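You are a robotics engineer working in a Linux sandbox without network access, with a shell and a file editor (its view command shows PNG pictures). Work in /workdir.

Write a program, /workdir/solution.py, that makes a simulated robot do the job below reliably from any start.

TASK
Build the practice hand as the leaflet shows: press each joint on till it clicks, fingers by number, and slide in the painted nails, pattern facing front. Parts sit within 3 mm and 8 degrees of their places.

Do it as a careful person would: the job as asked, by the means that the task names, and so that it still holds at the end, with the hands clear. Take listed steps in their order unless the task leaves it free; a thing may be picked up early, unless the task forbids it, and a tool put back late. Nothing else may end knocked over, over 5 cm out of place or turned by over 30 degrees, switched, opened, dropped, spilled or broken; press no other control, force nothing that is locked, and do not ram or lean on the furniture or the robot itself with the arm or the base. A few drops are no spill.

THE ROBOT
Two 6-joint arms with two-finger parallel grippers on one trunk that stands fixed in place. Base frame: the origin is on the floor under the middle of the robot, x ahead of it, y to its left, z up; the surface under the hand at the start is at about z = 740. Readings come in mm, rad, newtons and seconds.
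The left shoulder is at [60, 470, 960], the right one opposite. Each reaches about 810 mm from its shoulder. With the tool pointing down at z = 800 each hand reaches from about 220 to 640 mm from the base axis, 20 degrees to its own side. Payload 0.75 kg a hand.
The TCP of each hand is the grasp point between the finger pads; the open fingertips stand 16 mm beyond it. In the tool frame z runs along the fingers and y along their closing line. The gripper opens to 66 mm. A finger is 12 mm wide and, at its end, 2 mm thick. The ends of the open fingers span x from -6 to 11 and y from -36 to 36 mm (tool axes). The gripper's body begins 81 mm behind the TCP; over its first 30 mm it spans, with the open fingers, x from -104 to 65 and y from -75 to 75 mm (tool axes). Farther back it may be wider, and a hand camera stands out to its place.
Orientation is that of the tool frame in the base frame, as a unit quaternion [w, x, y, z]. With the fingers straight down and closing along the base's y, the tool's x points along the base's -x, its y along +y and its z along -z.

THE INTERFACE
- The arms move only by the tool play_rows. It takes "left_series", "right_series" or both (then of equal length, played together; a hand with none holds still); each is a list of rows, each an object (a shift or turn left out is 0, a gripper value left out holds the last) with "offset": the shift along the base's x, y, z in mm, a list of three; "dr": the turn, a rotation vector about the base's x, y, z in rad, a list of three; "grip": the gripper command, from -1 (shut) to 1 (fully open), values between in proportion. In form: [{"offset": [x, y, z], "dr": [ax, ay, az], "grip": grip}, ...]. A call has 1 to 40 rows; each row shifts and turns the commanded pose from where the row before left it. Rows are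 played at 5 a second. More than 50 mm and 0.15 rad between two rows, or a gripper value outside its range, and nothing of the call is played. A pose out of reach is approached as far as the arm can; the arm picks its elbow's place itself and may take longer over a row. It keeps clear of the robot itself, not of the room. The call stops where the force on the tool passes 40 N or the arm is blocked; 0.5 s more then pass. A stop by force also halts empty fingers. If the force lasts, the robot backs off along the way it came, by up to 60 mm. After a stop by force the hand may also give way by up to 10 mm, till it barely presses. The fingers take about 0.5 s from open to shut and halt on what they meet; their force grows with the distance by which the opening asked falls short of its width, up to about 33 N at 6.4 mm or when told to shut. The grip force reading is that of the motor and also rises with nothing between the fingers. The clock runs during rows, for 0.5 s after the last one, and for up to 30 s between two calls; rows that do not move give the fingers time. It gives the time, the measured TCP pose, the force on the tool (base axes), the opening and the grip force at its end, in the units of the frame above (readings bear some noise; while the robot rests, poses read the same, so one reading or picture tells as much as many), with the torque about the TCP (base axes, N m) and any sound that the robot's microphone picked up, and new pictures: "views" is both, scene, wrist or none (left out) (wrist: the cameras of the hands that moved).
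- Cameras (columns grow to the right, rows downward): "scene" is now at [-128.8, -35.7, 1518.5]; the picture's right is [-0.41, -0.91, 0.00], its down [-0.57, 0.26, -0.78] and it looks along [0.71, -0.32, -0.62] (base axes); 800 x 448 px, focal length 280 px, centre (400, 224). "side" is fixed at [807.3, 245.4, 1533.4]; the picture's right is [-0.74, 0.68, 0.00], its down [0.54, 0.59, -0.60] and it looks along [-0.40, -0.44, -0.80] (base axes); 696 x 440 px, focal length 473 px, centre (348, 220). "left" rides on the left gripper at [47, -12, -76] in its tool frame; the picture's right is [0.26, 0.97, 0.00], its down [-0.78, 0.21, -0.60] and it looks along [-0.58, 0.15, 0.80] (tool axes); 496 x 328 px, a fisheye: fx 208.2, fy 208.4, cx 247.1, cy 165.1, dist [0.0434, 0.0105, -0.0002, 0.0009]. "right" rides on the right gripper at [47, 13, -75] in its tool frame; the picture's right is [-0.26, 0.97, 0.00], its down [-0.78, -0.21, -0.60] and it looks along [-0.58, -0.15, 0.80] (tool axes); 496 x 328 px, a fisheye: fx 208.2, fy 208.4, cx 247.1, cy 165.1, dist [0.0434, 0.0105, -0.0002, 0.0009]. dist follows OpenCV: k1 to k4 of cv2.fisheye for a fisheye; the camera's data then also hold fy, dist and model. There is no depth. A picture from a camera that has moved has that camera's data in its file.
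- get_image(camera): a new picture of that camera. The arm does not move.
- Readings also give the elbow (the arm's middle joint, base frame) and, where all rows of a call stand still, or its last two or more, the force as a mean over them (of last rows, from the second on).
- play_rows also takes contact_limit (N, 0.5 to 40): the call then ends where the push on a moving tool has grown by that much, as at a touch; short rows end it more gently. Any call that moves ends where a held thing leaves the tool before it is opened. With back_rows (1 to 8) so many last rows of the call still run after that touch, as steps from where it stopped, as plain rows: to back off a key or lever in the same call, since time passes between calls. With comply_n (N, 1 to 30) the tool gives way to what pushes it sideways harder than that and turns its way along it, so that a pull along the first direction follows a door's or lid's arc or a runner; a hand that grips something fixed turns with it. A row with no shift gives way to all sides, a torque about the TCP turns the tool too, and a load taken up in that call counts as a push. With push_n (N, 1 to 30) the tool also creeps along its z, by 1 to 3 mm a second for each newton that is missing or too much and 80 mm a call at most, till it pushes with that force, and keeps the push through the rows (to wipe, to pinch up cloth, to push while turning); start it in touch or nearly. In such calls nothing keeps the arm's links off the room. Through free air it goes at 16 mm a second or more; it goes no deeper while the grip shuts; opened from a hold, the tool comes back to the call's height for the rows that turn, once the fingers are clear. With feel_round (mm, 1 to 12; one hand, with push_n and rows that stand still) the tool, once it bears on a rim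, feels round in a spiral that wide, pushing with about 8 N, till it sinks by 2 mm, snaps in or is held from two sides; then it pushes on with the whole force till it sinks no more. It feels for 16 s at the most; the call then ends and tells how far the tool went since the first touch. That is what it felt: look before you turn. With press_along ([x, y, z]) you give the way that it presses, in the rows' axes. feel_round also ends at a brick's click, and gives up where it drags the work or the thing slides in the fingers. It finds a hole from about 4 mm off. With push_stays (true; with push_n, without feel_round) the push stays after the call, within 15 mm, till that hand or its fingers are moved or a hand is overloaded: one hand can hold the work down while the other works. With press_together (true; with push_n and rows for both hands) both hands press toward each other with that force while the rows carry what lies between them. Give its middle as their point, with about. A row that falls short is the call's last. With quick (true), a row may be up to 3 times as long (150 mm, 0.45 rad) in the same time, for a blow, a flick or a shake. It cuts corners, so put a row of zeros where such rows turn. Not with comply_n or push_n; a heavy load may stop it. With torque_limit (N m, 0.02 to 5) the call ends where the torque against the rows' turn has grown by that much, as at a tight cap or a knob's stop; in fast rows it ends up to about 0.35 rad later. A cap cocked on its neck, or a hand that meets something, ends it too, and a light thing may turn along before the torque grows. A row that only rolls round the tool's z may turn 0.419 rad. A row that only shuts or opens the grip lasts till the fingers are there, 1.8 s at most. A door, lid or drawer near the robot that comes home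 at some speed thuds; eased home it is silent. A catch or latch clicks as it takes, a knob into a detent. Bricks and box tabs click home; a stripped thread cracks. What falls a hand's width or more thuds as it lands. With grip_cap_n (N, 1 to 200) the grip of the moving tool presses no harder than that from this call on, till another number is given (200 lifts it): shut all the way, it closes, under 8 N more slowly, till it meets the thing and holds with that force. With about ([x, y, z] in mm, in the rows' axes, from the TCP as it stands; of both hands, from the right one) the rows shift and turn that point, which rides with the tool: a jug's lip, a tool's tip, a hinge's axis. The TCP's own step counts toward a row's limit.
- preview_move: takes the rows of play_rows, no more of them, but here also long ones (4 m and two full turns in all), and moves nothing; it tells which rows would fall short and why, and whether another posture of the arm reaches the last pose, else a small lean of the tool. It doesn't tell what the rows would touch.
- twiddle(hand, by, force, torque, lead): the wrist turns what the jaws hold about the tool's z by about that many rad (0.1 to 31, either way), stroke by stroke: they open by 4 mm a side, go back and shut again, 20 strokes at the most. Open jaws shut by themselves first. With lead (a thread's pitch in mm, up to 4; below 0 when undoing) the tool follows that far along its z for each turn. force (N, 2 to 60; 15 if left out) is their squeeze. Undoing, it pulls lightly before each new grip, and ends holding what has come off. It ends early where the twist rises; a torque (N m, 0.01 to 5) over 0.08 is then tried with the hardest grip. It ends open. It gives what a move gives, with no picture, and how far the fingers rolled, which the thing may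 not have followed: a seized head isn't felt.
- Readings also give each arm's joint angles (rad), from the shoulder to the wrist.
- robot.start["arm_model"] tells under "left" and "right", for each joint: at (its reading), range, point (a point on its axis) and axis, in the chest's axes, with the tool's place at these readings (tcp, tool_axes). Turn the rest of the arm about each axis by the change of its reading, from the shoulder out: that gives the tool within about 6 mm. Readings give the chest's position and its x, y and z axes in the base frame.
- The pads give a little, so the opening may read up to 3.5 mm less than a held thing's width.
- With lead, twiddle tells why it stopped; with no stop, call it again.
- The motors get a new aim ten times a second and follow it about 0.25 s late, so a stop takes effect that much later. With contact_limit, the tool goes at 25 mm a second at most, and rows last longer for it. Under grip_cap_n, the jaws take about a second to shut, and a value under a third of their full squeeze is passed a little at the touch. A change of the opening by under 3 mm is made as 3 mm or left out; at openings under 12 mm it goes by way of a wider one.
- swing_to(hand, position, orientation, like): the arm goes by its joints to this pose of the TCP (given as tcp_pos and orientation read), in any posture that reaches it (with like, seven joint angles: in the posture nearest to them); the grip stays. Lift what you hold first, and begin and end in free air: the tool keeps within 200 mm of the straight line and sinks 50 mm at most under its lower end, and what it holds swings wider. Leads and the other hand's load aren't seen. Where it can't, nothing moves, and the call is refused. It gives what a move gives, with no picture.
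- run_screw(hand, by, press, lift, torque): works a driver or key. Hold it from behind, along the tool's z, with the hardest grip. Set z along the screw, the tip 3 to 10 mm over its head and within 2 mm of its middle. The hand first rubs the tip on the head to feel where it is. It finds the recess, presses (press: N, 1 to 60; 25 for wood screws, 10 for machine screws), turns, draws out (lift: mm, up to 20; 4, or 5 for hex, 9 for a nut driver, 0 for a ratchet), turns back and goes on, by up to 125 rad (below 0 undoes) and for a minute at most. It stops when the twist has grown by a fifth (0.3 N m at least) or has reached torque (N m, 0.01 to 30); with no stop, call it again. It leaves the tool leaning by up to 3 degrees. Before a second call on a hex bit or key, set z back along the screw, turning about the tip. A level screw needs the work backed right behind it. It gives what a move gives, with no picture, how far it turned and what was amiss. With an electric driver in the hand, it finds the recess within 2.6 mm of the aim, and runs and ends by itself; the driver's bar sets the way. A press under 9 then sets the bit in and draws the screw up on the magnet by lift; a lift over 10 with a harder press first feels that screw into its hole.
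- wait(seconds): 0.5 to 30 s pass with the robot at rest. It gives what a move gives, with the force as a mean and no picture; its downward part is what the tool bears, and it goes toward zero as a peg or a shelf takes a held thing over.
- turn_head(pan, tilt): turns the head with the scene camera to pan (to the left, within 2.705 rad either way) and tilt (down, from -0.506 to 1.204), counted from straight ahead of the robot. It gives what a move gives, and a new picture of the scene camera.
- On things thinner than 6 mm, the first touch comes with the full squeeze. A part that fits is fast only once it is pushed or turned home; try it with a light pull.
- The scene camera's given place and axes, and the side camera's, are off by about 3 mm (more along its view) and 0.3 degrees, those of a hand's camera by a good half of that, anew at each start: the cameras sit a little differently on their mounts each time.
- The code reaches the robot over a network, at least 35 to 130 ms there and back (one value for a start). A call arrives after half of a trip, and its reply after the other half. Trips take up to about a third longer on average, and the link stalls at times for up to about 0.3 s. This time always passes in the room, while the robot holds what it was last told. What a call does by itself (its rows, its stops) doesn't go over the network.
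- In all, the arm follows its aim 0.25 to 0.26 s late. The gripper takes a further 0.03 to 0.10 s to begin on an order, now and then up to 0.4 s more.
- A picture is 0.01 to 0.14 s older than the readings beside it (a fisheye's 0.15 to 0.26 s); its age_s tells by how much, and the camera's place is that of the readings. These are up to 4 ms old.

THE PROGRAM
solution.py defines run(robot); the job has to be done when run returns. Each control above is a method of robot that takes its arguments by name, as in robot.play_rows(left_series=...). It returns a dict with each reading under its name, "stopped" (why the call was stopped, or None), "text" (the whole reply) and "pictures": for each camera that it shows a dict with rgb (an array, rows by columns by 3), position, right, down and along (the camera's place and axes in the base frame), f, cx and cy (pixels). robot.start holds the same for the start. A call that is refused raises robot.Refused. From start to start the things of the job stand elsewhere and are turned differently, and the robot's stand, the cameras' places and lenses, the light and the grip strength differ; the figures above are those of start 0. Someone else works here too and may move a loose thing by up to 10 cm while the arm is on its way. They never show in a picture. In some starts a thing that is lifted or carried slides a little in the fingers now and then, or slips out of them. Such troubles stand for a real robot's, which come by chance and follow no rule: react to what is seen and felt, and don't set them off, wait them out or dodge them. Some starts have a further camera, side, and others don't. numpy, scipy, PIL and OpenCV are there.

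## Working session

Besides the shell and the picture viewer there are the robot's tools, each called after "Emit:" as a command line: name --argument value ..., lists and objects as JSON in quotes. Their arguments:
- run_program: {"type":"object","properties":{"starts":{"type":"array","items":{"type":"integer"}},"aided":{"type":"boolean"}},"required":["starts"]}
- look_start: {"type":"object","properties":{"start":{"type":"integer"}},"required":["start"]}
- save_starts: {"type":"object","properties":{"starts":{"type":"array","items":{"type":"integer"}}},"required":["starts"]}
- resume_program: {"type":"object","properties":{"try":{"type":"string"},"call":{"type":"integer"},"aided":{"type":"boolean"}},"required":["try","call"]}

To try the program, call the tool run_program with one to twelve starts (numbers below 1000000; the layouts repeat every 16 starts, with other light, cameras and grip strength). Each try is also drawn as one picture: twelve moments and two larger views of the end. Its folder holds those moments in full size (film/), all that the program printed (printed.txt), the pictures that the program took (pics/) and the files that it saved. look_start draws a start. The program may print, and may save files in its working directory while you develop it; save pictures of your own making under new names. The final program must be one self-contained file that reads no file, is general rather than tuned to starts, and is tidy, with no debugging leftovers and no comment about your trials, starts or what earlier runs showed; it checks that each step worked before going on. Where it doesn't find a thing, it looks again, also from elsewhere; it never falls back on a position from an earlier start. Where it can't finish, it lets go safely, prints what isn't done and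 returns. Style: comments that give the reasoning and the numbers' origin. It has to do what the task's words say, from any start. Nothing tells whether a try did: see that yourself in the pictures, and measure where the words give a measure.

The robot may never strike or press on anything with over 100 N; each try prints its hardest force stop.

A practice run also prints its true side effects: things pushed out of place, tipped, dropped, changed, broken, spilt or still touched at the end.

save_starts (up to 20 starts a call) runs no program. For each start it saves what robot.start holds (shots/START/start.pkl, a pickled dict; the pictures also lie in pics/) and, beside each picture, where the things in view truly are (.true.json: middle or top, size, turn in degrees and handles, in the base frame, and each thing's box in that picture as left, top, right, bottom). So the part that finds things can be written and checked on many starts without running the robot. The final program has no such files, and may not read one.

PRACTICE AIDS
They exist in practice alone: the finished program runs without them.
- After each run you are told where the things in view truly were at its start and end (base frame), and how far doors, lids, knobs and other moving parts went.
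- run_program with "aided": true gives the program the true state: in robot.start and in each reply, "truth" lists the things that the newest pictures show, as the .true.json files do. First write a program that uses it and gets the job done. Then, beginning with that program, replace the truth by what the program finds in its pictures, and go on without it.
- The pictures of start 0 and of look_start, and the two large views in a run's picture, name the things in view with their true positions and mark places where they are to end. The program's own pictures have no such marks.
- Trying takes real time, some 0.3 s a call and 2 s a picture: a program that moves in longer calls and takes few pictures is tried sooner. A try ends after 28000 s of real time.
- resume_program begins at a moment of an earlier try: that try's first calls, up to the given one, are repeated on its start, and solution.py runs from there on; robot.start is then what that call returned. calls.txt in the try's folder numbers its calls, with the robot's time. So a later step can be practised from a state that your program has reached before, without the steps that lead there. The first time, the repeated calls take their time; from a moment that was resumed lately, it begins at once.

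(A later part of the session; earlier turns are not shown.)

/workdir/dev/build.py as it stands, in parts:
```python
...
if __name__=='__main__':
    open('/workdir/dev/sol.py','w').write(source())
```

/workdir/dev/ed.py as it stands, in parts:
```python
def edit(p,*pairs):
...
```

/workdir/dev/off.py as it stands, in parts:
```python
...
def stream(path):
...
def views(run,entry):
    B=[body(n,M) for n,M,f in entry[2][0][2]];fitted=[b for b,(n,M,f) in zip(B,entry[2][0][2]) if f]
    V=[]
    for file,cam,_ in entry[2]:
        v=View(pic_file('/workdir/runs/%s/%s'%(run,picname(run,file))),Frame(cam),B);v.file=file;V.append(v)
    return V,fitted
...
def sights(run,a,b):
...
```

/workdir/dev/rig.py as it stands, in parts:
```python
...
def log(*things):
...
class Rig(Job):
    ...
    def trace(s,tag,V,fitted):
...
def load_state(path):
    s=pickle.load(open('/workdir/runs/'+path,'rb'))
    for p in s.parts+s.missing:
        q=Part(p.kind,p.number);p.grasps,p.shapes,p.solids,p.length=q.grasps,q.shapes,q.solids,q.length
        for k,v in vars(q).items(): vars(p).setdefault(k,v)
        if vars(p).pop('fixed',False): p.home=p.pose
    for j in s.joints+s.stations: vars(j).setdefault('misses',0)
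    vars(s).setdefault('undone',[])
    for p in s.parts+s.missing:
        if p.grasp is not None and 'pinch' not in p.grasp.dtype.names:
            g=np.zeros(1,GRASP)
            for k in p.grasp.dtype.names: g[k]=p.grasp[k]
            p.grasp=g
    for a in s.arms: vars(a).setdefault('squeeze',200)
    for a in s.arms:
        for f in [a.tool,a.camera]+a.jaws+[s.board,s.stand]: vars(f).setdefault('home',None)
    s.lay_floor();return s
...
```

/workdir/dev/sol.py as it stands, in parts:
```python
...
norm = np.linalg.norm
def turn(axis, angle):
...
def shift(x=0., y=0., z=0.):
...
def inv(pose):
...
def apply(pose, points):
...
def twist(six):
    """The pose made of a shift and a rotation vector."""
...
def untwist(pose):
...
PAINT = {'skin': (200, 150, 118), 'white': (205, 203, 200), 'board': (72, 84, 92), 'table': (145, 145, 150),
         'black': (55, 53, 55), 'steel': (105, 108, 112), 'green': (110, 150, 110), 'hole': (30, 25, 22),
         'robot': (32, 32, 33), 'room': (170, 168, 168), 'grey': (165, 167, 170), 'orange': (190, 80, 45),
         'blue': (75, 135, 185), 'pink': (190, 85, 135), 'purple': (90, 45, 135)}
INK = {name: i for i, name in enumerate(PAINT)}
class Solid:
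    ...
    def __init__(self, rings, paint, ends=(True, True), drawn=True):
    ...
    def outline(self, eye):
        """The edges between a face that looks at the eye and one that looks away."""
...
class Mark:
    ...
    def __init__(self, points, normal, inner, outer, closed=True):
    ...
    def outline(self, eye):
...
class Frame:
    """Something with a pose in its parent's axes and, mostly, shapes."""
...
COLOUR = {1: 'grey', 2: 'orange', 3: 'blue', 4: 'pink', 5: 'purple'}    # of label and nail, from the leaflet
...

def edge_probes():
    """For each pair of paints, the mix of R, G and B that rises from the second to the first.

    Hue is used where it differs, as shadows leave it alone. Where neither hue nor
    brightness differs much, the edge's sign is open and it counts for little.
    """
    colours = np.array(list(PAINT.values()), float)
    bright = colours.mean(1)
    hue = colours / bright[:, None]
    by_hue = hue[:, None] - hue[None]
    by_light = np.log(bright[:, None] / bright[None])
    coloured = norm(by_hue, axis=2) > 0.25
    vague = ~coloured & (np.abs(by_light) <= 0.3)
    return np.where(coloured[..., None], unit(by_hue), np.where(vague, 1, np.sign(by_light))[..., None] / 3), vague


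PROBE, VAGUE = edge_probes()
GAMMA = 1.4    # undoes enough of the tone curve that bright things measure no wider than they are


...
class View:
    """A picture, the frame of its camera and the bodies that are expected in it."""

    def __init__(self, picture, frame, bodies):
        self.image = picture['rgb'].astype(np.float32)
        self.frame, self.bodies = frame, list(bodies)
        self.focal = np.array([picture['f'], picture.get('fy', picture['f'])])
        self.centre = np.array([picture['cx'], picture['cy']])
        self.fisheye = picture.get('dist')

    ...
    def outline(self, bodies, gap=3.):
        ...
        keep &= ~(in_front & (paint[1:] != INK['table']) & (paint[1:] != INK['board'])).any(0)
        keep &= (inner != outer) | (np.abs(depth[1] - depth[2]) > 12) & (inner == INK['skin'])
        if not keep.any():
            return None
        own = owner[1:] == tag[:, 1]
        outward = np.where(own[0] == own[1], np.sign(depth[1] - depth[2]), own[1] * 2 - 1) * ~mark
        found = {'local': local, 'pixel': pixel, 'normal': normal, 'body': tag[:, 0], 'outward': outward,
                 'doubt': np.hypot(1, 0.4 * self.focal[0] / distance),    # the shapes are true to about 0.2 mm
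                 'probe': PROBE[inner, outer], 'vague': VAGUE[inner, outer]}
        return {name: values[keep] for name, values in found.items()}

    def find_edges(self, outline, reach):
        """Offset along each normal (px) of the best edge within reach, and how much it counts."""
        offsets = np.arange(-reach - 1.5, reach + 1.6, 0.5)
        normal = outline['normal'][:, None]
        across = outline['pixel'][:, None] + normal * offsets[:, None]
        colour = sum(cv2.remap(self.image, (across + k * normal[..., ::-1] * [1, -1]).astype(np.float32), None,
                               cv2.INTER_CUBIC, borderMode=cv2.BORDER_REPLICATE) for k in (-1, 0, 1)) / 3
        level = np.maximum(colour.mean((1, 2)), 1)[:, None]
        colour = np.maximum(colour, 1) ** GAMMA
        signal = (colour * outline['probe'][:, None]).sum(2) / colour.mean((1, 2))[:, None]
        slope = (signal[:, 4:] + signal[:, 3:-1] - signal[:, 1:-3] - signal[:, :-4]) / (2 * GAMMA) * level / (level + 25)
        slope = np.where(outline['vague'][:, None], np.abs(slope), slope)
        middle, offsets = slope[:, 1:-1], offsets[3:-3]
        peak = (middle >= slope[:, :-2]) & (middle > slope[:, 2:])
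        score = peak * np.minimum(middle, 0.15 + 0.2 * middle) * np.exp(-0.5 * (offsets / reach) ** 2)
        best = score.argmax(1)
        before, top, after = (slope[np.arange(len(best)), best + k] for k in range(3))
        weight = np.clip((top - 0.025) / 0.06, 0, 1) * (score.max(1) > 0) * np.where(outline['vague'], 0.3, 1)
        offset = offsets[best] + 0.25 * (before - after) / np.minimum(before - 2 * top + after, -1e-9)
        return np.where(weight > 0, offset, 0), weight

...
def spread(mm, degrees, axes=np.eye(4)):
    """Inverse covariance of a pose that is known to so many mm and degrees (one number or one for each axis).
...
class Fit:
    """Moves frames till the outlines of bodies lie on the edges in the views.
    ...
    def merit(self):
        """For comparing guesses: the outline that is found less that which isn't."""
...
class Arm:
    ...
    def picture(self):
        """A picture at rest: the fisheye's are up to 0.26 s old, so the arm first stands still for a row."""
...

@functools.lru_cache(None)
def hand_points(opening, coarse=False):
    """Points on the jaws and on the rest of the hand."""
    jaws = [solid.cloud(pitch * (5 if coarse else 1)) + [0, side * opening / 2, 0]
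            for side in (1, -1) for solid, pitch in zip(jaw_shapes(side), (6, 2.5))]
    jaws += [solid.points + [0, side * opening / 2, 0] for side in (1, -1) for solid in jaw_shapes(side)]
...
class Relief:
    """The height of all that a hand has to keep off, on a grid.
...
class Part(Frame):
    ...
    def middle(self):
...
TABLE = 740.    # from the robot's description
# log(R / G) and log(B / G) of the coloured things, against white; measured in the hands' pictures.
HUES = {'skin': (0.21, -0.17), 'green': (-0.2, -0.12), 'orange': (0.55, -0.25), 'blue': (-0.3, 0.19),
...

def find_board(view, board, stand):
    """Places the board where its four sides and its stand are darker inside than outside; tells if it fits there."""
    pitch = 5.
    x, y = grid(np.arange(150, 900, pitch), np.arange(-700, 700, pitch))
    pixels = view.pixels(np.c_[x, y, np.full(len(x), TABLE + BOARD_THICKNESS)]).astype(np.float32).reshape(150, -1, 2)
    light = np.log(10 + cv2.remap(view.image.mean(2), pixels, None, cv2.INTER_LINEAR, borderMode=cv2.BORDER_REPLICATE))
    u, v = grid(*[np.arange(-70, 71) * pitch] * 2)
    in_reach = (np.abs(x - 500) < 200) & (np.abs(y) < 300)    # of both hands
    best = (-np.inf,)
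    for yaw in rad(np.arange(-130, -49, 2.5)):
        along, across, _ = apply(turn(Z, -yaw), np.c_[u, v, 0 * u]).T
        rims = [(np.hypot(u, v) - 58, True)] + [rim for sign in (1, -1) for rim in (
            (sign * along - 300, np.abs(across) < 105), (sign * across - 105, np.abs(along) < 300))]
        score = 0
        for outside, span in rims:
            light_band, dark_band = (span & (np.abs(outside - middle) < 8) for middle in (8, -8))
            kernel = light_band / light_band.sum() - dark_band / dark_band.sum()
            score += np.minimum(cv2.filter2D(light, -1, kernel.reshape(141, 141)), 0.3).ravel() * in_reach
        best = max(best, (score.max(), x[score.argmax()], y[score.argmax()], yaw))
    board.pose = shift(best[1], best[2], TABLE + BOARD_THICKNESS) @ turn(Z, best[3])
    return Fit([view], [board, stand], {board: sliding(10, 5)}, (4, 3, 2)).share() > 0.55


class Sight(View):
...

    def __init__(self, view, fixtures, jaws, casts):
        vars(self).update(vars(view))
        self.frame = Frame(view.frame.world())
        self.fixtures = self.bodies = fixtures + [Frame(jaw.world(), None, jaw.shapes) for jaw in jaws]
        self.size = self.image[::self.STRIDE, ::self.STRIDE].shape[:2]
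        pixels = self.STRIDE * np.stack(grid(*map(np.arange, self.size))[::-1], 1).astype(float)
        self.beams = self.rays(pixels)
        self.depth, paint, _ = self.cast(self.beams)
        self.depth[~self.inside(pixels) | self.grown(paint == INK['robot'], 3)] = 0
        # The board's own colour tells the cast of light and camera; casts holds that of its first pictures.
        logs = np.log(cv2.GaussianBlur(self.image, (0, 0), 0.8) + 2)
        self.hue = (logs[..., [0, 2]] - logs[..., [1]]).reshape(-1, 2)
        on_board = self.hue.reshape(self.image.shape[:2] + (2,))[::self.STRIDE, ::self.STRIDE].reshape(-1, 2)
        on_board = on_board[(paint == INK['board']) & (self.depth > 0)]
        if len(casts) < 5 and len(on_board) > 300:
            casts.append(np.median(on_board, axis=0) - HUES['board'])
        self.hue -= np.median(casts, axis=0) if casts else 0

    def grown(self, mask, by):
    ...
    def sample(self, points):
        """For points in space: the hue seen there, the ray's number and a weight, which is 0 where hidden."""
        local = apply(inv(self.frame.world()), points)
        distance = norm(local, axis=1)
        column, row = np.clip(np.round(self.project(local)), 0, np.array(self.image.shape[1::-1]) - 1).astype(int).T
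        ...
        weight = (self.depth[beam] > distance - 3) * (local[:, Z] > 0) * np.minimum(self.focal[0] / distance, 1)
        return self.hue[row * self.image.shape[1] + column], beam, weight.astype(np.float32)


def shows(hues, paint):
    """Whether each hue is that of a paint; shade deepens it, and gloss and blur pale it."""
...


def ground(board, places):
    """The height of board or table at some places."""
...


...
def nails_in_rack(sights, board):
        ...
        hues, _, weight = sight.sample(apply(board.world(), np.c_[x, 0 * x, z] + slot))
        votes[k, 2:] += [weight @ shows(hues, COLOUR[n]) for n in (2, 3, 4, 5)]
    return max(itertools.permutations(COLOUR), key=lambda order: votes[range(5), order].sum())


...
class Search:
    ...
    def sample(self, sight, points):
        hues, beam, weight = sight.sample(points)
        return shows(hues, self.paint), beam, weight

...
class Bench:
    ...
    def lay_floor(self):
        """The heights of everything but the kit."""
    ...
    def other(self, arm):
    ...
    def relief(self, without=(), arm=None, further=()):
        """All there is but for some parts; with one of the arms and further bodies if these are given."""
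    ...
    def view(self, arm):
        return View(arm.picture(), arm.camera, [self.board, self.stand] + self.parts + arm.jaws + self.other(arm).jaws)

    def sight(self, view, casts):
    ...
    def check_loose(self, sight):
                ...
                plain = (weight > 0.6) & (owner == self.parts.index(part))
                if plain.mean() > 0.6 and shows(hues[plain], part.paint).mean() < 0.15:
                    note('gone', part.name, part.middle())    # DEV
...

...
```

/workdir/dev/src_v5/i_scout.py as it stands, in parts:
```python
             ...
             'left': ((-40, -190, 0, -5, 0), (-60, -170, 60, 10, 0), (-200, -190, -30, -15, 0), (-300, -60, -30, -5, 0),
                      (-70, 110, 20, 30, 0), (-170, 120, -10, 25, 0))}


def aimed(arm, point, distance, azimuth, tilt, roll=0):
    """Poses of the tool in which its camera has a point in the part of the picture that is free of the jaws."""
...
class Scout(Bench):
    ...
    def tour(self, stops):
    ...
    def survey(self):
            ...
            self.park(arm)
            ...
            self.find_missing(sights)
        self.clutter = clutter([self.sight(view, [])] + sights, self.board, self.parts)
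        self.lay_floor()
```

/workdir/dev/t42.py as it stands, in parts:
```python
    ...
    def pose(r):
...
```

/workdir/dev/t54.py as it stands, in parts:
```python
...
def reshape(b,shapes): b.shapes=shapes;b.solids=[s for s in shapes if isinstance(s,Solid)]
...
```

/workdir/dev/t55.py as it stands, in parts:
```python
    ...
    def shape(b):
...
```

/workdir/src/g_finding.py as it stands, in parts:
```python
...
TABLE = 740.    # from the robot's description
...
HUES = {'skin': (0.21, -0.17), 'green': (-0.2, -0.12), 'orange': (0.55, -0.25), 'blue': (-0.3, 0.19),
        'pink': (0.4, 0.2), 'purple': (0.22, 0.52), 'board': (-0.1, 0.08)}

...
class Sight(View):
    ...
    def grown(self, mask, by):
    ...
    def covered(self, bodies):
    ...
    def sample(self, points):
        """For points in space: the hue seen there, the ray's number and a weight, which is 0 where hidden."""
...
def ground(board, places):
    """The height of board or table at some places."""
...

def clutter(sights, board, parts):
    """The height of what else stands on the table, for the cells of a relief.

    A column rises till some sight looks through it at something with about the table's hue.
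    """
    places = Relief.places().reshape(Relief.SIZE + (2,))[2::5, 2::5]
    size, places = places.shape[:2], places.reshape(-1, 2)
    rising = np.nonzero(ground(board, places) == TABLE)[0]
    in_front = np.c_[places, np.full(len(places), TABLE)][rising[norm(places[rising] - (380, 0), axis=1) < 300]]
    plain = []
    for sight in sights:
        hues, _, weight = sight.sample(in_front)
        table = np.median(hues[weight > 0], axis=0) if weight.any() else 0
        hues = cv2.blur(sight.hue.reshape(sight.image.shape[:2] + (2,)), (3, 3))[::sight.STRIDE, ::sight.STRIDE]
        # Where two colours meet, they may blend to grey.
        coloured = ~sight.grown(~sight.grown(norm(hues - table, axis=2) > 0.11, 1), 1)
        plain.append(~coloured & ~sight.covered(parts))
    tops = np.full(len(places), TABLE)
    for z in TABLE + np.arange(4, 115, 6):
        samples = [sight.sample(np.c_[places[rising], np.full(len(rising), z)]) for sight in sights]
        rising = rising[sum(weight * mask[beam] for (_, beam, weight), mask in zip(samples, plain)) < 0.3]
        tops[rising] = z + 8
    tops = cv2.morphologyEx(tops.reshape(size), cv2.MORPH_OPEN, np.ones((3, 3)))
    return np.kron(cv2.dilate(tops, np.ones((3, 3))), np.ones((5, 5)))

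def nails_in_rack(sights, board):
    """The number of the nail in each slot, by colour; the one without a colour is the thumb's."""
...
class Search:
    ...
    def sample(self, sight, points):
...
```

View /workdir/v/a.png

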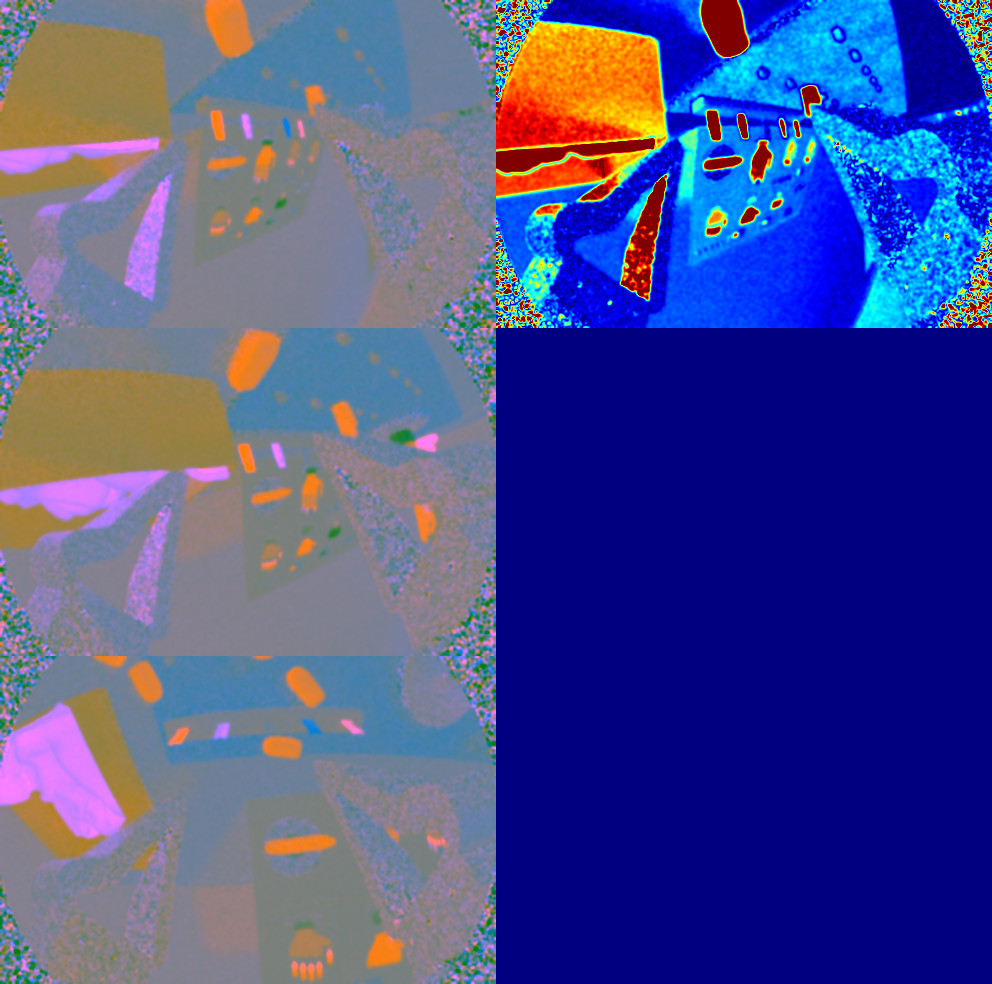

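```bash
cd /workdir; cat > /tmp/e.py <<'E'
import sys; sys.path.insert(0,'/workdir/dev')
from ed import edit
s=open('/workdir/src/g_finding.py').read()
a=s.index('def clutter(');b=s.index('def nails_in_rack')
new='''def clutter(sights, board, parts):
    """The height of what else stands on the table, for the cells of a relief.

    A column rises till some sight looks through it at something with about the table's hue.
    """
    places = Relief.places().reshape(Relief.SIZE + (2,))[2::5, 2::5]
    size, places = places.shape[:2], places.reshape(-1, 2)
    plain = []
    for sight in sights:
        hues = cv2.blur(sight.hue.reshape(sight.image.shape[:2] + (2,)), (3, 3))[::sight.STRIDE, ::sight.STRIDE]
        coloured = sight.grown(norm(hues - HUES['table'], axis=2) > 0.11, 1)    # where two colours meet, they blend to grey
        plain.append(~coloured & ~sight.covered(parts))
    off_kit = np.min([norm(places - part.middle()[:2], axis=1) - part.length / 2 for part in parts], 0)
    rising, tops = np.nonzero((ground(board, places) == TABLE) & (off_kit > 12))[0], np.full(len(places), TABLE)
    for z in TABLE + np.arange(4, 115, 6):
        samples = [sight.sample(np.c_[places[rising], np.full(len(rising), z)]) for sight in sights]
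        rising = rising[sum(weight * mask[beam] for (_, beam, weight), mask in zip(samples, plain)) < 0.45]
        tops[rising] = z + 8
    tops = cv2.morphologyEx(tops.reshape(size), cv2.MORPH_OPEN, np.ones((3, 3)))
    return np.kron(cv2.dilate(tops, np.ones((3, 3))), np.ones((5, 5)))


'''
open('/workdir/src/g_finding.py','w').write(s[:a]+new+s[b:])
edit('src/g_finding.py',"'board': (-0.1, 0.08)}","'board': (-0.1, 0.08), 'table': (-0.035, 0.055)}")
edit('src/i_scout.py',"""                      (-70, 110, 20, 30, 0), (-170, 120, -10, 25, 0))}
""","""                      (-70, 110, 20, 30, 0), (-170, 120, -10, 25, 0))}
# Nearly level views past the board's ends, which tell how high the things there are.
FLANKS = {'right': ((390, 20, -30, 55, 0),), 'left': ((-390, 20, -30, 55, 0),)}
""","""        self.clutter = clutter([self.sight(view, [])] + sights, self.board, self.parts)
        self.lay_floor()
""","""        sights.append(self.sight(view, []))
        for stops in (None, FLANKS):    # the hands only go low once they know where they may
            sights += self.tour(stops) if stops else []
            self.clutter = clutter(sights, self.board, self.parts)
            self.lay_floor()
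""")
E
python /tmp/e.py; python dev/build.py; cd dev; python t73.py 050_start21 050_start22 | cut -c1-80; cd ..; for r in "248 260" "404 412" "755 772" "790 800"; do dev/n.sh 050_start21 $r all | grep -v "look " | cut -c1-150; done; python dev/tr.py 050_start21 246 262 "finger 2"; python dev/tr.py 050_start21 752 800 tip right; cd dev; python off.py 050_start21 254 410 761 795 -t locate -s 3 -z 60 -c 4
```

```text
0.7363564968109131
-385 [740, 740, 740, 740, 740, 740, 848]
-400 [740, 740, 860, 860, 860, 854, 848]
-420 [740, 740, 860, 860, 860, 854, 848]
-450 [740, 740, 842, 854, 854, 848, 848]
0.6685647964477539
-385 [740, 740, 740, 740, 854, 854, 854]
-400 [740, 740, 848, 860, 860, 854, 854]
-420 [740, 740, 848, 860, 860, 854, 848]
-450 [740, 740, 842, 854, 854, 848, 848]
[248] locate finger 2 73/83 [0.2 0. 0.7 1.8 -1.7 2.2] [59, 8, -2, -33, 8, 11, 22, 8, 60, 6, -1, 8, 19]
[248] in hand [0.5 0.5 -1.4 -0.7 -1.8 -2.6]
[251] watch az-90 t72 220.0
[254] locate finger 2 49/95 FAILED [0.1 -0.4 -0.3 -1.4 0.4 -2.9] [1, -38, -53, -93, -40, -40, -43, -6, -32, -38, -54, -40]
[254] locate finger 2 51/94 FAILED [-0. -0.6 -0.2 -1.4 0.3 -2.1] [7, -52, -30, 6, 4, -55, -75]
[254] TROUBLE the finger 2 is not in the jaws as it was
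[256] ===== finger 2 t=533
[260] watch az-90 t72 220.0
[404] watch az-29 t72 220.0
[407] locate finger 5 22/41 FAILED [-0. -0.1 0.1 -1.4 0.6 -0.8] [2, -19, -26, -32, -16, -26, -9, -3, -17, -26, -50, -24]
[407] locate finger 5 39/54 [-1.2 0.4 1.1 5.4 14.2 -1.9] [4, -39, 18, -10, -18, -28, -38, -11]
[407] miss [0.6 0.1 1.7 -12.3 5.2 1.6]
[410] locate finger 5 35/65 FAILED [0.2 -0.1 -0.1 -1.1 -2.9 -0.8]
[410] locate finger 5 22/48 FAILED [0.5 -0.2 -1. -5.5 -11.7 0.] [-6, -66, -37, -15, -15, -12, -18]
[410] TROUBLE the finger 5 is not in the jaws as it was
[412] ===== finger 5 t=830
[755] watch az-29 t72 160.0
[758] locate tip 30/60 FAILED [-1.2 0.1 -0.5 -1.6 -2. 0.3] [0, -30, -29, -38, -28, -36, -21, -4, -15, -31, -40, -36]
[758] locate tip 49/76 [-1.7 0.2 -0.4 -0.9 -0.3 -0.2] [2, -64, -25, 19, -1, -7, -54, 0]
[758] miss [2.3 -3.1 2.3 1.4 -1.5 1.5]
[761] locate tip 30/61 FAILED [-0.1 0. -0.5 0.2 0.1 0.6]
[761] locate tip 30/62 FAILED [-0.1 0. -0.5 0.3 -0.3 0.5] [-2, -30, -55, -2, -3, -46, -58]
[761] TROUBLE the tip is not in the jaws as it was
[763] ===== tip 2 t=1539
[767] watch az-29 t60 160.0
[770] locate tip 31/64 FAILED [0.2 -0.1 -0.2 0.3 -0.1 1.7] [-2, -40, -34, -43, -38, -37, -22, -15, -12, -22, -33, -42]
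[770] locate tip 37/69 FAILED [0.4 -0.1 -0.1 0.5 -0.8 0.9] [4, -23, -18, -16, 1, -67, -57]
[770] TROUBLE the tip is not in the jaws as it was
[772] ===== tip 2 t=1558
[792] watch az-29 t72 160.0
[795] locate tip 39/78 FAILED [-1.2 0.1 -0.4 -0.9 -2.9 -0.7] [0, -26, -34, -38, -35, -33, -20, -2, -11, -30, -26, -26]
[795] locate tip 41/78 FAILED [-1.3 0.1 -0.5 -1. -2.4 -0.5] [3, -64, -81, -12, 0, -41, -82]
[795] TROUBLE the tip is not in the jaws as it was
[797] ===== tip 2 t=1610
246 r 476.7,-146.9,779.6 w17.1 
752 r 382.2,-57.9,778.1 w16.8 tip 392,-62,781 y-102 t1
753 r 554.2,1.8,956.8 w16.8 tip 556,-1,966 y-94 t2
754 r 554.2,1.8,956.5 w16.8 tip 556,-1,965 y-94 t2
755 r 547.9,1.6,955.4 w16.8 tip 550,-1,964 y-94 t2
758 r 547.0,1.9,956.4 w16.8 tip 549,-1,966 y-93 t2
759 r 550.0,-2.1,958.5 w16.8 tip 552,-5,967 y-92 t1
761 r 550.0,-2.3,958.9 w16.8 tip 552,-5,968 y-92 t1
765 r 547.6,0.1,956.9 w16.8 tip 550,-3,966 y-92 t1
767 r 549.6,-2.4,958.9 w16.8 tip 552,-5,968 y-92 t1
770 r 549.9,-3.0,960.0 w16.8 tip 552,-6,969 y-92 t1
771 r 550.0,-3.1,960.6 w16.8 tip 552,-6,970 y-92 t1
774 r 378.0,-64.1,775.9 w16.8 tip 387,-66,780 y-89 t2
776 r 385.5,-61.1,767.4 w16.8 tip 394,-62,771 y-89 t4
777 r 385.2,-60.8,758.3 w16.8 tip 394,-62,762 y-89 t4
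778 r 384.3,-60.9,755.0 w16.8 tip 393,-62,759 y-89 t4
779 r 384.5,-61.0,754.8 w28.7 tip 393,-64,758 y-89 t0
787 r 383.2,-61.7,755.1 w16.8 tip 393,-64,758 y-88 t0
788 r 384.3,-61.7,775.8 w16.8 tip 394,-64,779 y-88 t0
789 r 384.3,-61.8,775.9 w16.8 tip 394,-64,780 y-88 t0
790 r 551.4,3.7,956.2 w16.8 tip 552,0,964 y-94 t3
792 r 548.9,0.7,958.9 w16.8 tip 550,-3,967 y-94 t2
795 r 549.2,0.3,960.4 w16.8 tip 551,-3,968 y-94 t2
796 r 549.1,-0.0,960.7 w16.8 tip 551,-3,969 y-94 t2
799 r 545.2,1.7,956.4 w16.8 tip 547,-2,964 y-94 t2
800 r 545.2,1.7,956.5 w16.8 tip 547,-2,965 y-94 t2
```

View /workdir/v/a.png

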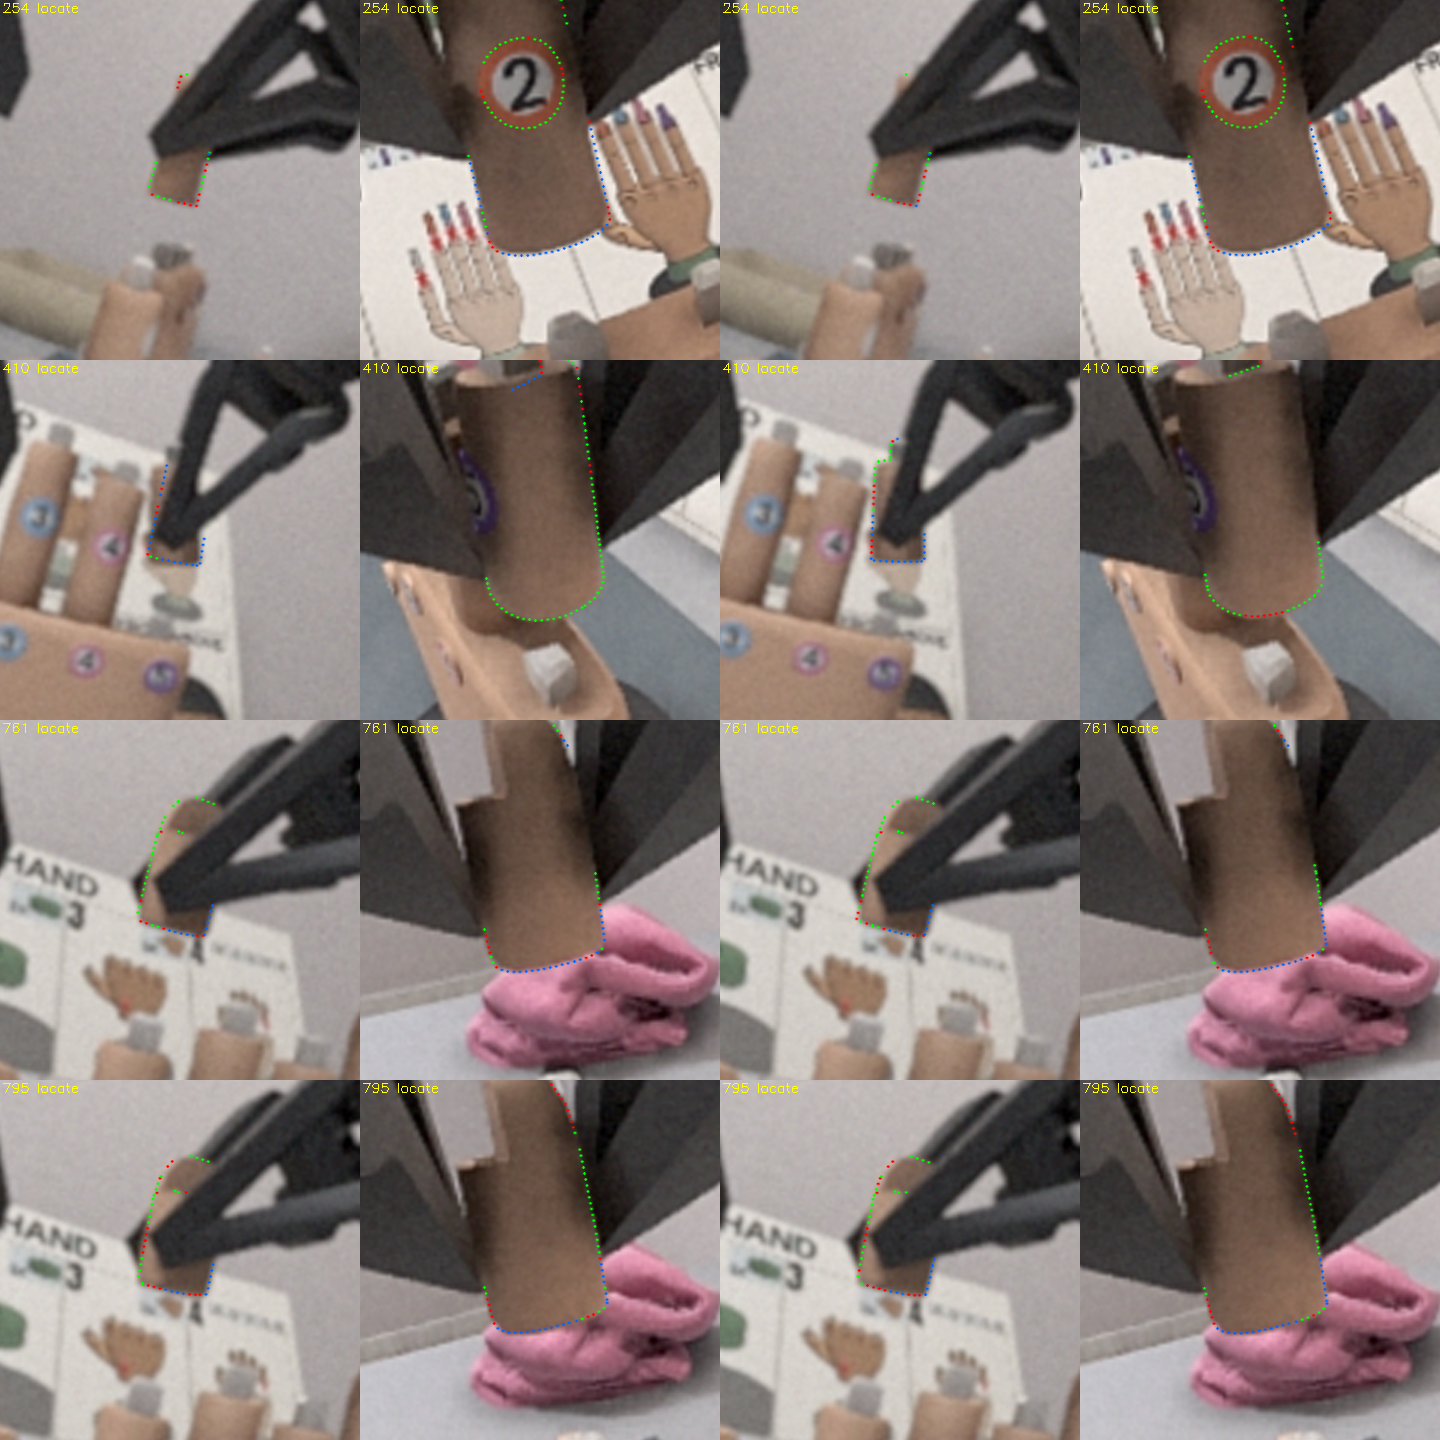

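```bash
cd /workdir; cp dev/sol.py dev/sol_old.py; cat > /tmp/e.py <<'E'
import sys; sys.path.insert(0,'/workdir/dev')
from ed import edit
s=open('/workdir/src/g_finding.py').read()
a=s.index('# log(R / G)');b=s.index('\n\ndef find_board')
hues=s[a:b]
a=s.index('def shows(');b=s.index('def ground(')
edit('src/g_finding.py',hues,'',s[a:b],'',
"""        # The board's own colour tells the cast of light and camera; casts holds that of its first pictures.
        logs = np.log(cv2.GaussianBlur(self.image, (0, 0), 0.8) + 2)
        self.hue = (logs[..., [0, 2]] - logs[..., [1]]).reshape(-1, 2)
        on_board = self.hue.reshape(self.image.shape[:2] + (2,))[::self.STRIDE, ::self.STRIDE].reshape(-1, 2)
        on_board = on_board[(paint == INK['board']) & (self.depth > 0)]
        if len(casts) < 5 and len(on_board) > 300:
            casts.append(np.median(on_board, axis=0) - HUES['board'])
        self.hue -= np.median(casts, axis=0) if casts else 0
""","""        # The board's own colour tells the tint of light and camera; tints holds that of its first pictures.
        self.hue = hue_of(cv2.GaussianBlur(self.image, (0, 0), 0.8))
        on_board = self.hue[::self.STRIDE, ::self.STRIDE].reshape(-1, 2)[(paint == INK['board']) & (self.depth > 0)]
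        if len(tints) < 5 and len(on_board) > 300:
            tints.append(np.median(on_board, axis=0) - HUES['board'])
        self.tint = np.median(tints, axis=0) if tints else self.tint
        self.hue -= self.tint
""","jaws, casts):","jaws, tints):","self.hue[row * self.image.shape[1] + column]","self.hue[row, column]",
"cv2.blur(sight.hue.reshape(sight.image.shape[:2] + (2,)), (3, 3))","cv2.blur(sight.hue, (3, 3))",
"shows(hues, COLOUR[n])","shows(hues, HUES[COLOUR[n]])","shows(hues, self.paint)","shows(hues, HUES[self.paint])")
edit('src/h_bench.py',"shows(hues[plain], part.paint)","shows(hues[plain], HUES[part.paint])","casts","tints",
"""        return View(arm.picture(), arm.camera, [self.board, self.stand] + self.parts + arm.jaws + self.other(arm).jaws)
""","""        bodies = [self.board, self.stand] + self.parts + arm.jaws + self.other(arm).jaws
        return View(arm.picture(), arm.camera, bodies, arm.tints)
""")
for f in 'd_arm','i_scout','j_hands': edit('src/%s.py'%f,'casts','tints')
edit('src/c_vision.py',"def edge_probes():",hues+'''

def hue_of(colours):
    logs = np.log(colours + 2)
    return logs[..., [0, 2]] - logs[..., [1]]


def shows(hues, paint):
    """Whether each hue is that of a paint; shade deepens it, and gloss and blur pale it."""
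    share = (hues @ [1, 1j]) / (np.asarray(paint) @ [1, 1j])
    return (np.abs(np.angle(share)) < 0.42) & (np.abs(share) > 0.55) & (np.abs(share) < 1.9)


def edge_probes():''',
"PROBE, VAGUE = edge_probes()\n","PROBE, VAGUE = edge_probes()\nTELLING_HUE = np.array([HUES[name] if name in HUES and norm(HUES[name]) > 0.2 else (9, 9) for name in PAINT])\n",
"""    def __init__(self, picture, frame, bodies):
        self.image = picture['rgb'].astype(np.float32)
""","""    def __init__(self, picture, frame, bodies, tints=()):
        self.image = picture['rgb'].astype(np.float32)
        self.tint = np.median(tints, axis=0) if len(tints) else np.zeros(2)
""",
"'probe': PROBE[inner, outer], 'vague': VAGUE[inner, outer]}","'probe': PROBE[inner, outer], 'vague': VAGUE[inner, outer],\n                 'hue': TELLING_HUE[np.where(outward > 0, outer, inner)]}",
"""        level = np.maximum(colour.mean((1, 2)), 1)[:, None]
        colour = np.maximum(colour, 1) ** GAMMA
        signal = (colour * outline['probe'][:, None]).sum(2) / colour.mean((1, 2))[:, None]
        slope = (signal[:, 4:] + signal[:, 3:-1] - signal[:, 1:-3] - signal[:, :-4]) / (2 * GAMMA) * level / (level + 25)
        slope = np.where(outline['vague'][:, None], np.abs(slope), slope)
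""","""        colour = np.maximum(colour, 1) / np.exp(np.insert(self.tint, 1, 0))
        level = colour.mean((1, 2), keepdims=True)
        light = colour ** GAMMA / (colour ** GAMMA).mean((1, 2), keepdims=True) * level / (level + 25)
        rise = (light[:, 4:] + light[:, 3:-1] - light[:, 1:-3] - light[:, :-4]) / (2 * GAMMA)
        slope = (rise * outline['probe'][:, None]).sum(2)
        slope = np.where(outline['vague'][:, None], np.abs(slope), slope)
        # What lies behind a part may have any colour, so any step counts where its paint ends.
        painted = np.pad(shows(hue_of(colour), outline['hue'][:, None]) * 1, ((0, 0), (2, 2)), 'edge')
        ends = (painted[:, :-8] - painted[:, 8:]) * outline['outward'][:, None] > 0
        slope = np.where(ends.any(1)[:, None] & (slope.max(1, keepdims=True) < WEAK), ANY * norm(rise, axis=2) * cv2.dilate(np.uint8(ends), np.ones((1, 5))), slope)
""","GAMMA = 1.4 ","WEAK, ANY = 0.07, 0.4\nGAMMA = 1.4 ")
edit('dev/rig.py',"    for a in s.arms: vars(a).setdefault('squeeze',200)","    for a in s.arms:\n        vars(a).setdefault('squeeze',200)\n        if 'casts' in vars(a): a.tints=a.casts")
edit('dev/off.py',"Frame(cam),B);v.file=file","Frame(cam),B,tints(run)[file[-6]=='h']);v.file=file","@functools.lru_cache(None)\ndef picmap","""@functools.lru_cache(None)
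def tints(run):
    s=load_state(run+'/'+sorted(x for x in os.listdir('/workdir/runs/'+run) if x[0]=='s' and x.endswith('pkl'))[0]);return s.arms[1].tints,s.arms[0].tints
@functools.lru_cache(None)
def picmap""")
E
python /tmp/e.py; python dev/build.py; cd dev; cat > t77.py <<'E'
from off import *
import sol
runs=sys.argv[1:]
rows=[]
for run in runs:
    print(run,[np.round(np.median(t,0),2) for t in tints(run)])
    seen=set()
    for e in stream(run+'/trace.pkl'):
        if e[1]=='locate' and len(e[2])==2 and e[0] not in seen and e[2][0][0][-6]!=e[2][1][0][-6]:
            seen.add(e[0])
            V,F=views(run,e);p=F[0];M=p.pose.copy();out=[]
            T=[v.tint for v in V]
            for tint,weak in ((0,-9),(1,-9),(1,.07),(1,9)):
                sol.WEAK=weak
                for v,t in zip(V,T): v.tint=t*tint
                p.pose=M;f=Fit(V,[p],{p:spread(1.5,4)},(6,4,3,2));d=untwist(inv(M)@p.pose)
                out.append([f.share(),norm(d[:3]),norm(d[3:])*57.3,np.sqrt(np.minimum(np.square(f.misses),1).mean())])
            rows.append(out)
            if out[0][0]<.56: print(e[0],p.name,np.array(out)[:,0])
R_=np.array(rows);print(len(rows));print('mean',R_.mean(0));print('5%',np.percentile(R_[:,:,0],[2,5,20],axis=0))
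E
python t77.py 050_start21 050_start22 045_start23 045_start24
```

```text
050_start21 [array([ 0.03, -0.04]), array([ 0.05, -0.04])]
254 finger 2 [0.54 0.86 0.85 0.87]
263 finger 2 [0.56 0.81 0.86 0.86]
344 finger 4 [0.24 0.22 0.16 0.24]
407 finger 5 [0.54 0.66 0.88 0.9 ]
410 finger 5 [0.51 0.6  0.74 0.79]
461 finger 5 [0.53 0.77 0.89 0.83]
506 tip [0.48 0.67 0.66 0.64]
653 tip [0.32 0.39 0.35 0.44]
758 tip [0.53 0.61 0.86 0.8 ]
761 tip [0.5  0.6  0.95 0.89]
770 tip [0.51 0.6  0.84 0.82]
795 tip [0.55 0.71 0.9  0.87]
804 tip [0.56 0.63 0.88 0.86]
050_start22 [array([-0.01,  0.04]), array([-0.09,  0.09])]
1163 nail 1 [0. 0. 0. 0.]
1178 nail 1 [0.08 0.08 0.08 0.08]
045_start23 [array([ 0.06, -0.04]), array([ 0.05, -0.03])]
328 finger 1 [0.51 0.6  0.58 0.62]
682 tip [0.52 0.86 0.85 0.82]
045_start24 [array([ 0.04, -0.05]), array([-0.01, -0.01])]
836 tip [0.52 0.7  0.91 0.9 ]
848 tip [0.55 0.69 0.96 0.87]
212
mean [[0.76 0.28 0.88  nan]
 [0.81 0.34 1.05  nan]
 [0.87 0.38 1.19  nan]
 [0.85 0.42 1.33  nan]]
5% [[0.49 0.56 0.6  0.62]
 [0.53 0.6  0.75 0.74]
 [0.67 0.75 0.82 0.8 ]]/workdir/dev/t77.py:17: RuntimeWarning: Mean of empty slice.
  out.append([f.share(),norm(d[:3]),norm(d[3:])*57.3,np.sqrt(np.minimum(np.square(f.misses),1).mean())])
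numpy/_core/_methods.py:144: RuntimeWarning: invalid value encountered in scalar divide
  ret = ret.dtype.type(ret / rcount)
```

```bash
cd /workdir/dev; cat > t78.py <<'E'
from off import *
import sol,warnings;warnings.simplefilter('ignore')
rng=np.random.default_rng(0);rows=[];kinds=[]
for run in sys.argv[1:]:
    truth={n:r['truth'] for n,k,kw,r in stream(run+'/calls.pkl') if r.get('truth')};seen=set()
    for e in stream(run+'/trace.pkl'):
        if e[1]=='locate' and len(e[2])==2 and e[0] not in seen and e[2][0][0][-6]!=e[2][1][0][-6]:
            seen.add(e[0])
            V,F=views(run,e);p=F[0];M=p.pose.copy();out=[]
            if not p.round: continue
            c=apply(M,(0,0,p.length/2));T=truth.get(e[0],[])+truth.get(e[0]-1,[])
            t=min(T,key=lambda t:norm(t['centre']-c),default=None)
            if t is None or norm(t['centre']-c)>8: continue
            TT=[v.tint for v in V];start=M@twist(rng.normal(size=6)*[.5,.5,.5,.02,.02,.07])
            for tint,weak in ((0,-9),(1,-9),(1,.05),(1,.07),(1,.1)):
                sol.WEAK=weak
                for v,u in zip(V,TT): v.tint=u*tint
                p.pose=start;f=Fit(V,[p],{p:spread(1.5,(4,4,7))},(6,4,3,2));P=p.pose
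                yaw=(np.degrees(np.arctan2(P[1,0],P[0,0]))-t['yaw']+180)%360-180
                m=f.merit();p.pose=P@shift(z=p.trunk/2)@turn(Z,np.pi)@shift(z=-p.trunk/2);g=Fit(V,[p],{p:spread(1.5,(4,4,7))},(6,4,3,2))
                out.append([yaw,np.degrees(np.arccos(P[2,2]))-t['tilt'],*(apply(P,(0,0,p.length/2))-t['centre']),m-g.merit()])
            rows.append(out);kinds.append((run,p.kind))
R_=np.array(rows)
for kind in 'finger','tip':
    A=R_[[k[1]==kind for k in kinds]].copy();runs=[k[0] for k in kinds if k[1]==kind]
    for r in set(runs):
        k=np.array(runs)==r;A[k,:,2:5]-=np.median(A[k,:,2:5],axis=0)
    print(kind,len(A));print(np.c_[np.median(np.abs(A),0),np.percentile(np.abs(A[...,:5]),90,axis=0),np.percentile(A[...,5],5,axis=0)])
E
python t78.py 050_start21 050_start22 045_start23 045_start24
```

```text
finger 78
[[  1.81   0.64   0.36   0.37   0.24   7.     6.22   1.45   1.11   1.27   0.61  -7.15]
 [  1.11   0.69   0.41   0.41   0.28   7.     4.9    1.57   1.02   1.32   0.64  -7.15]
 [  1.15   0.63   0.38   0.39   0.27   7.     5.22   1.52   1.03   1.2    0.63  -8.45]
 [  1.16   0.6    0.35   0.41   0.28   7.     5.38   1.59   1.05   1.23   0.63 -10.  ]
 [  1.22   0.61   0.39   0.38   0.25   8.5    5.53   1.38   1.     1.2    0.62 -14.15]]
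tip 71
[[ 2.98  0.57  0.31  0.4   0.34 14.   11.2   1.78  1.05  1.07  0.76 -3.5 ]
 [ 2.53  0.58  0.33  0.39  0.31 16.    9.84  1.39  1.01  0.99  0.76 -0.5 ]
 [ 1.79  0.48  0.33  0.4   0.32 19.   10.52  1.24  1.01  0.97  0.8   6.  ]
 [ 2.66  0.56  0.35  0.39  0.3  22.   10.5   1.16  1.02  0.93  0.79  3.5 ]
 [ 2.94  0.57  0.35  0.39  0.29 20.    9.82  1.37  1.08  0.88  0.81  5.  ]]
```

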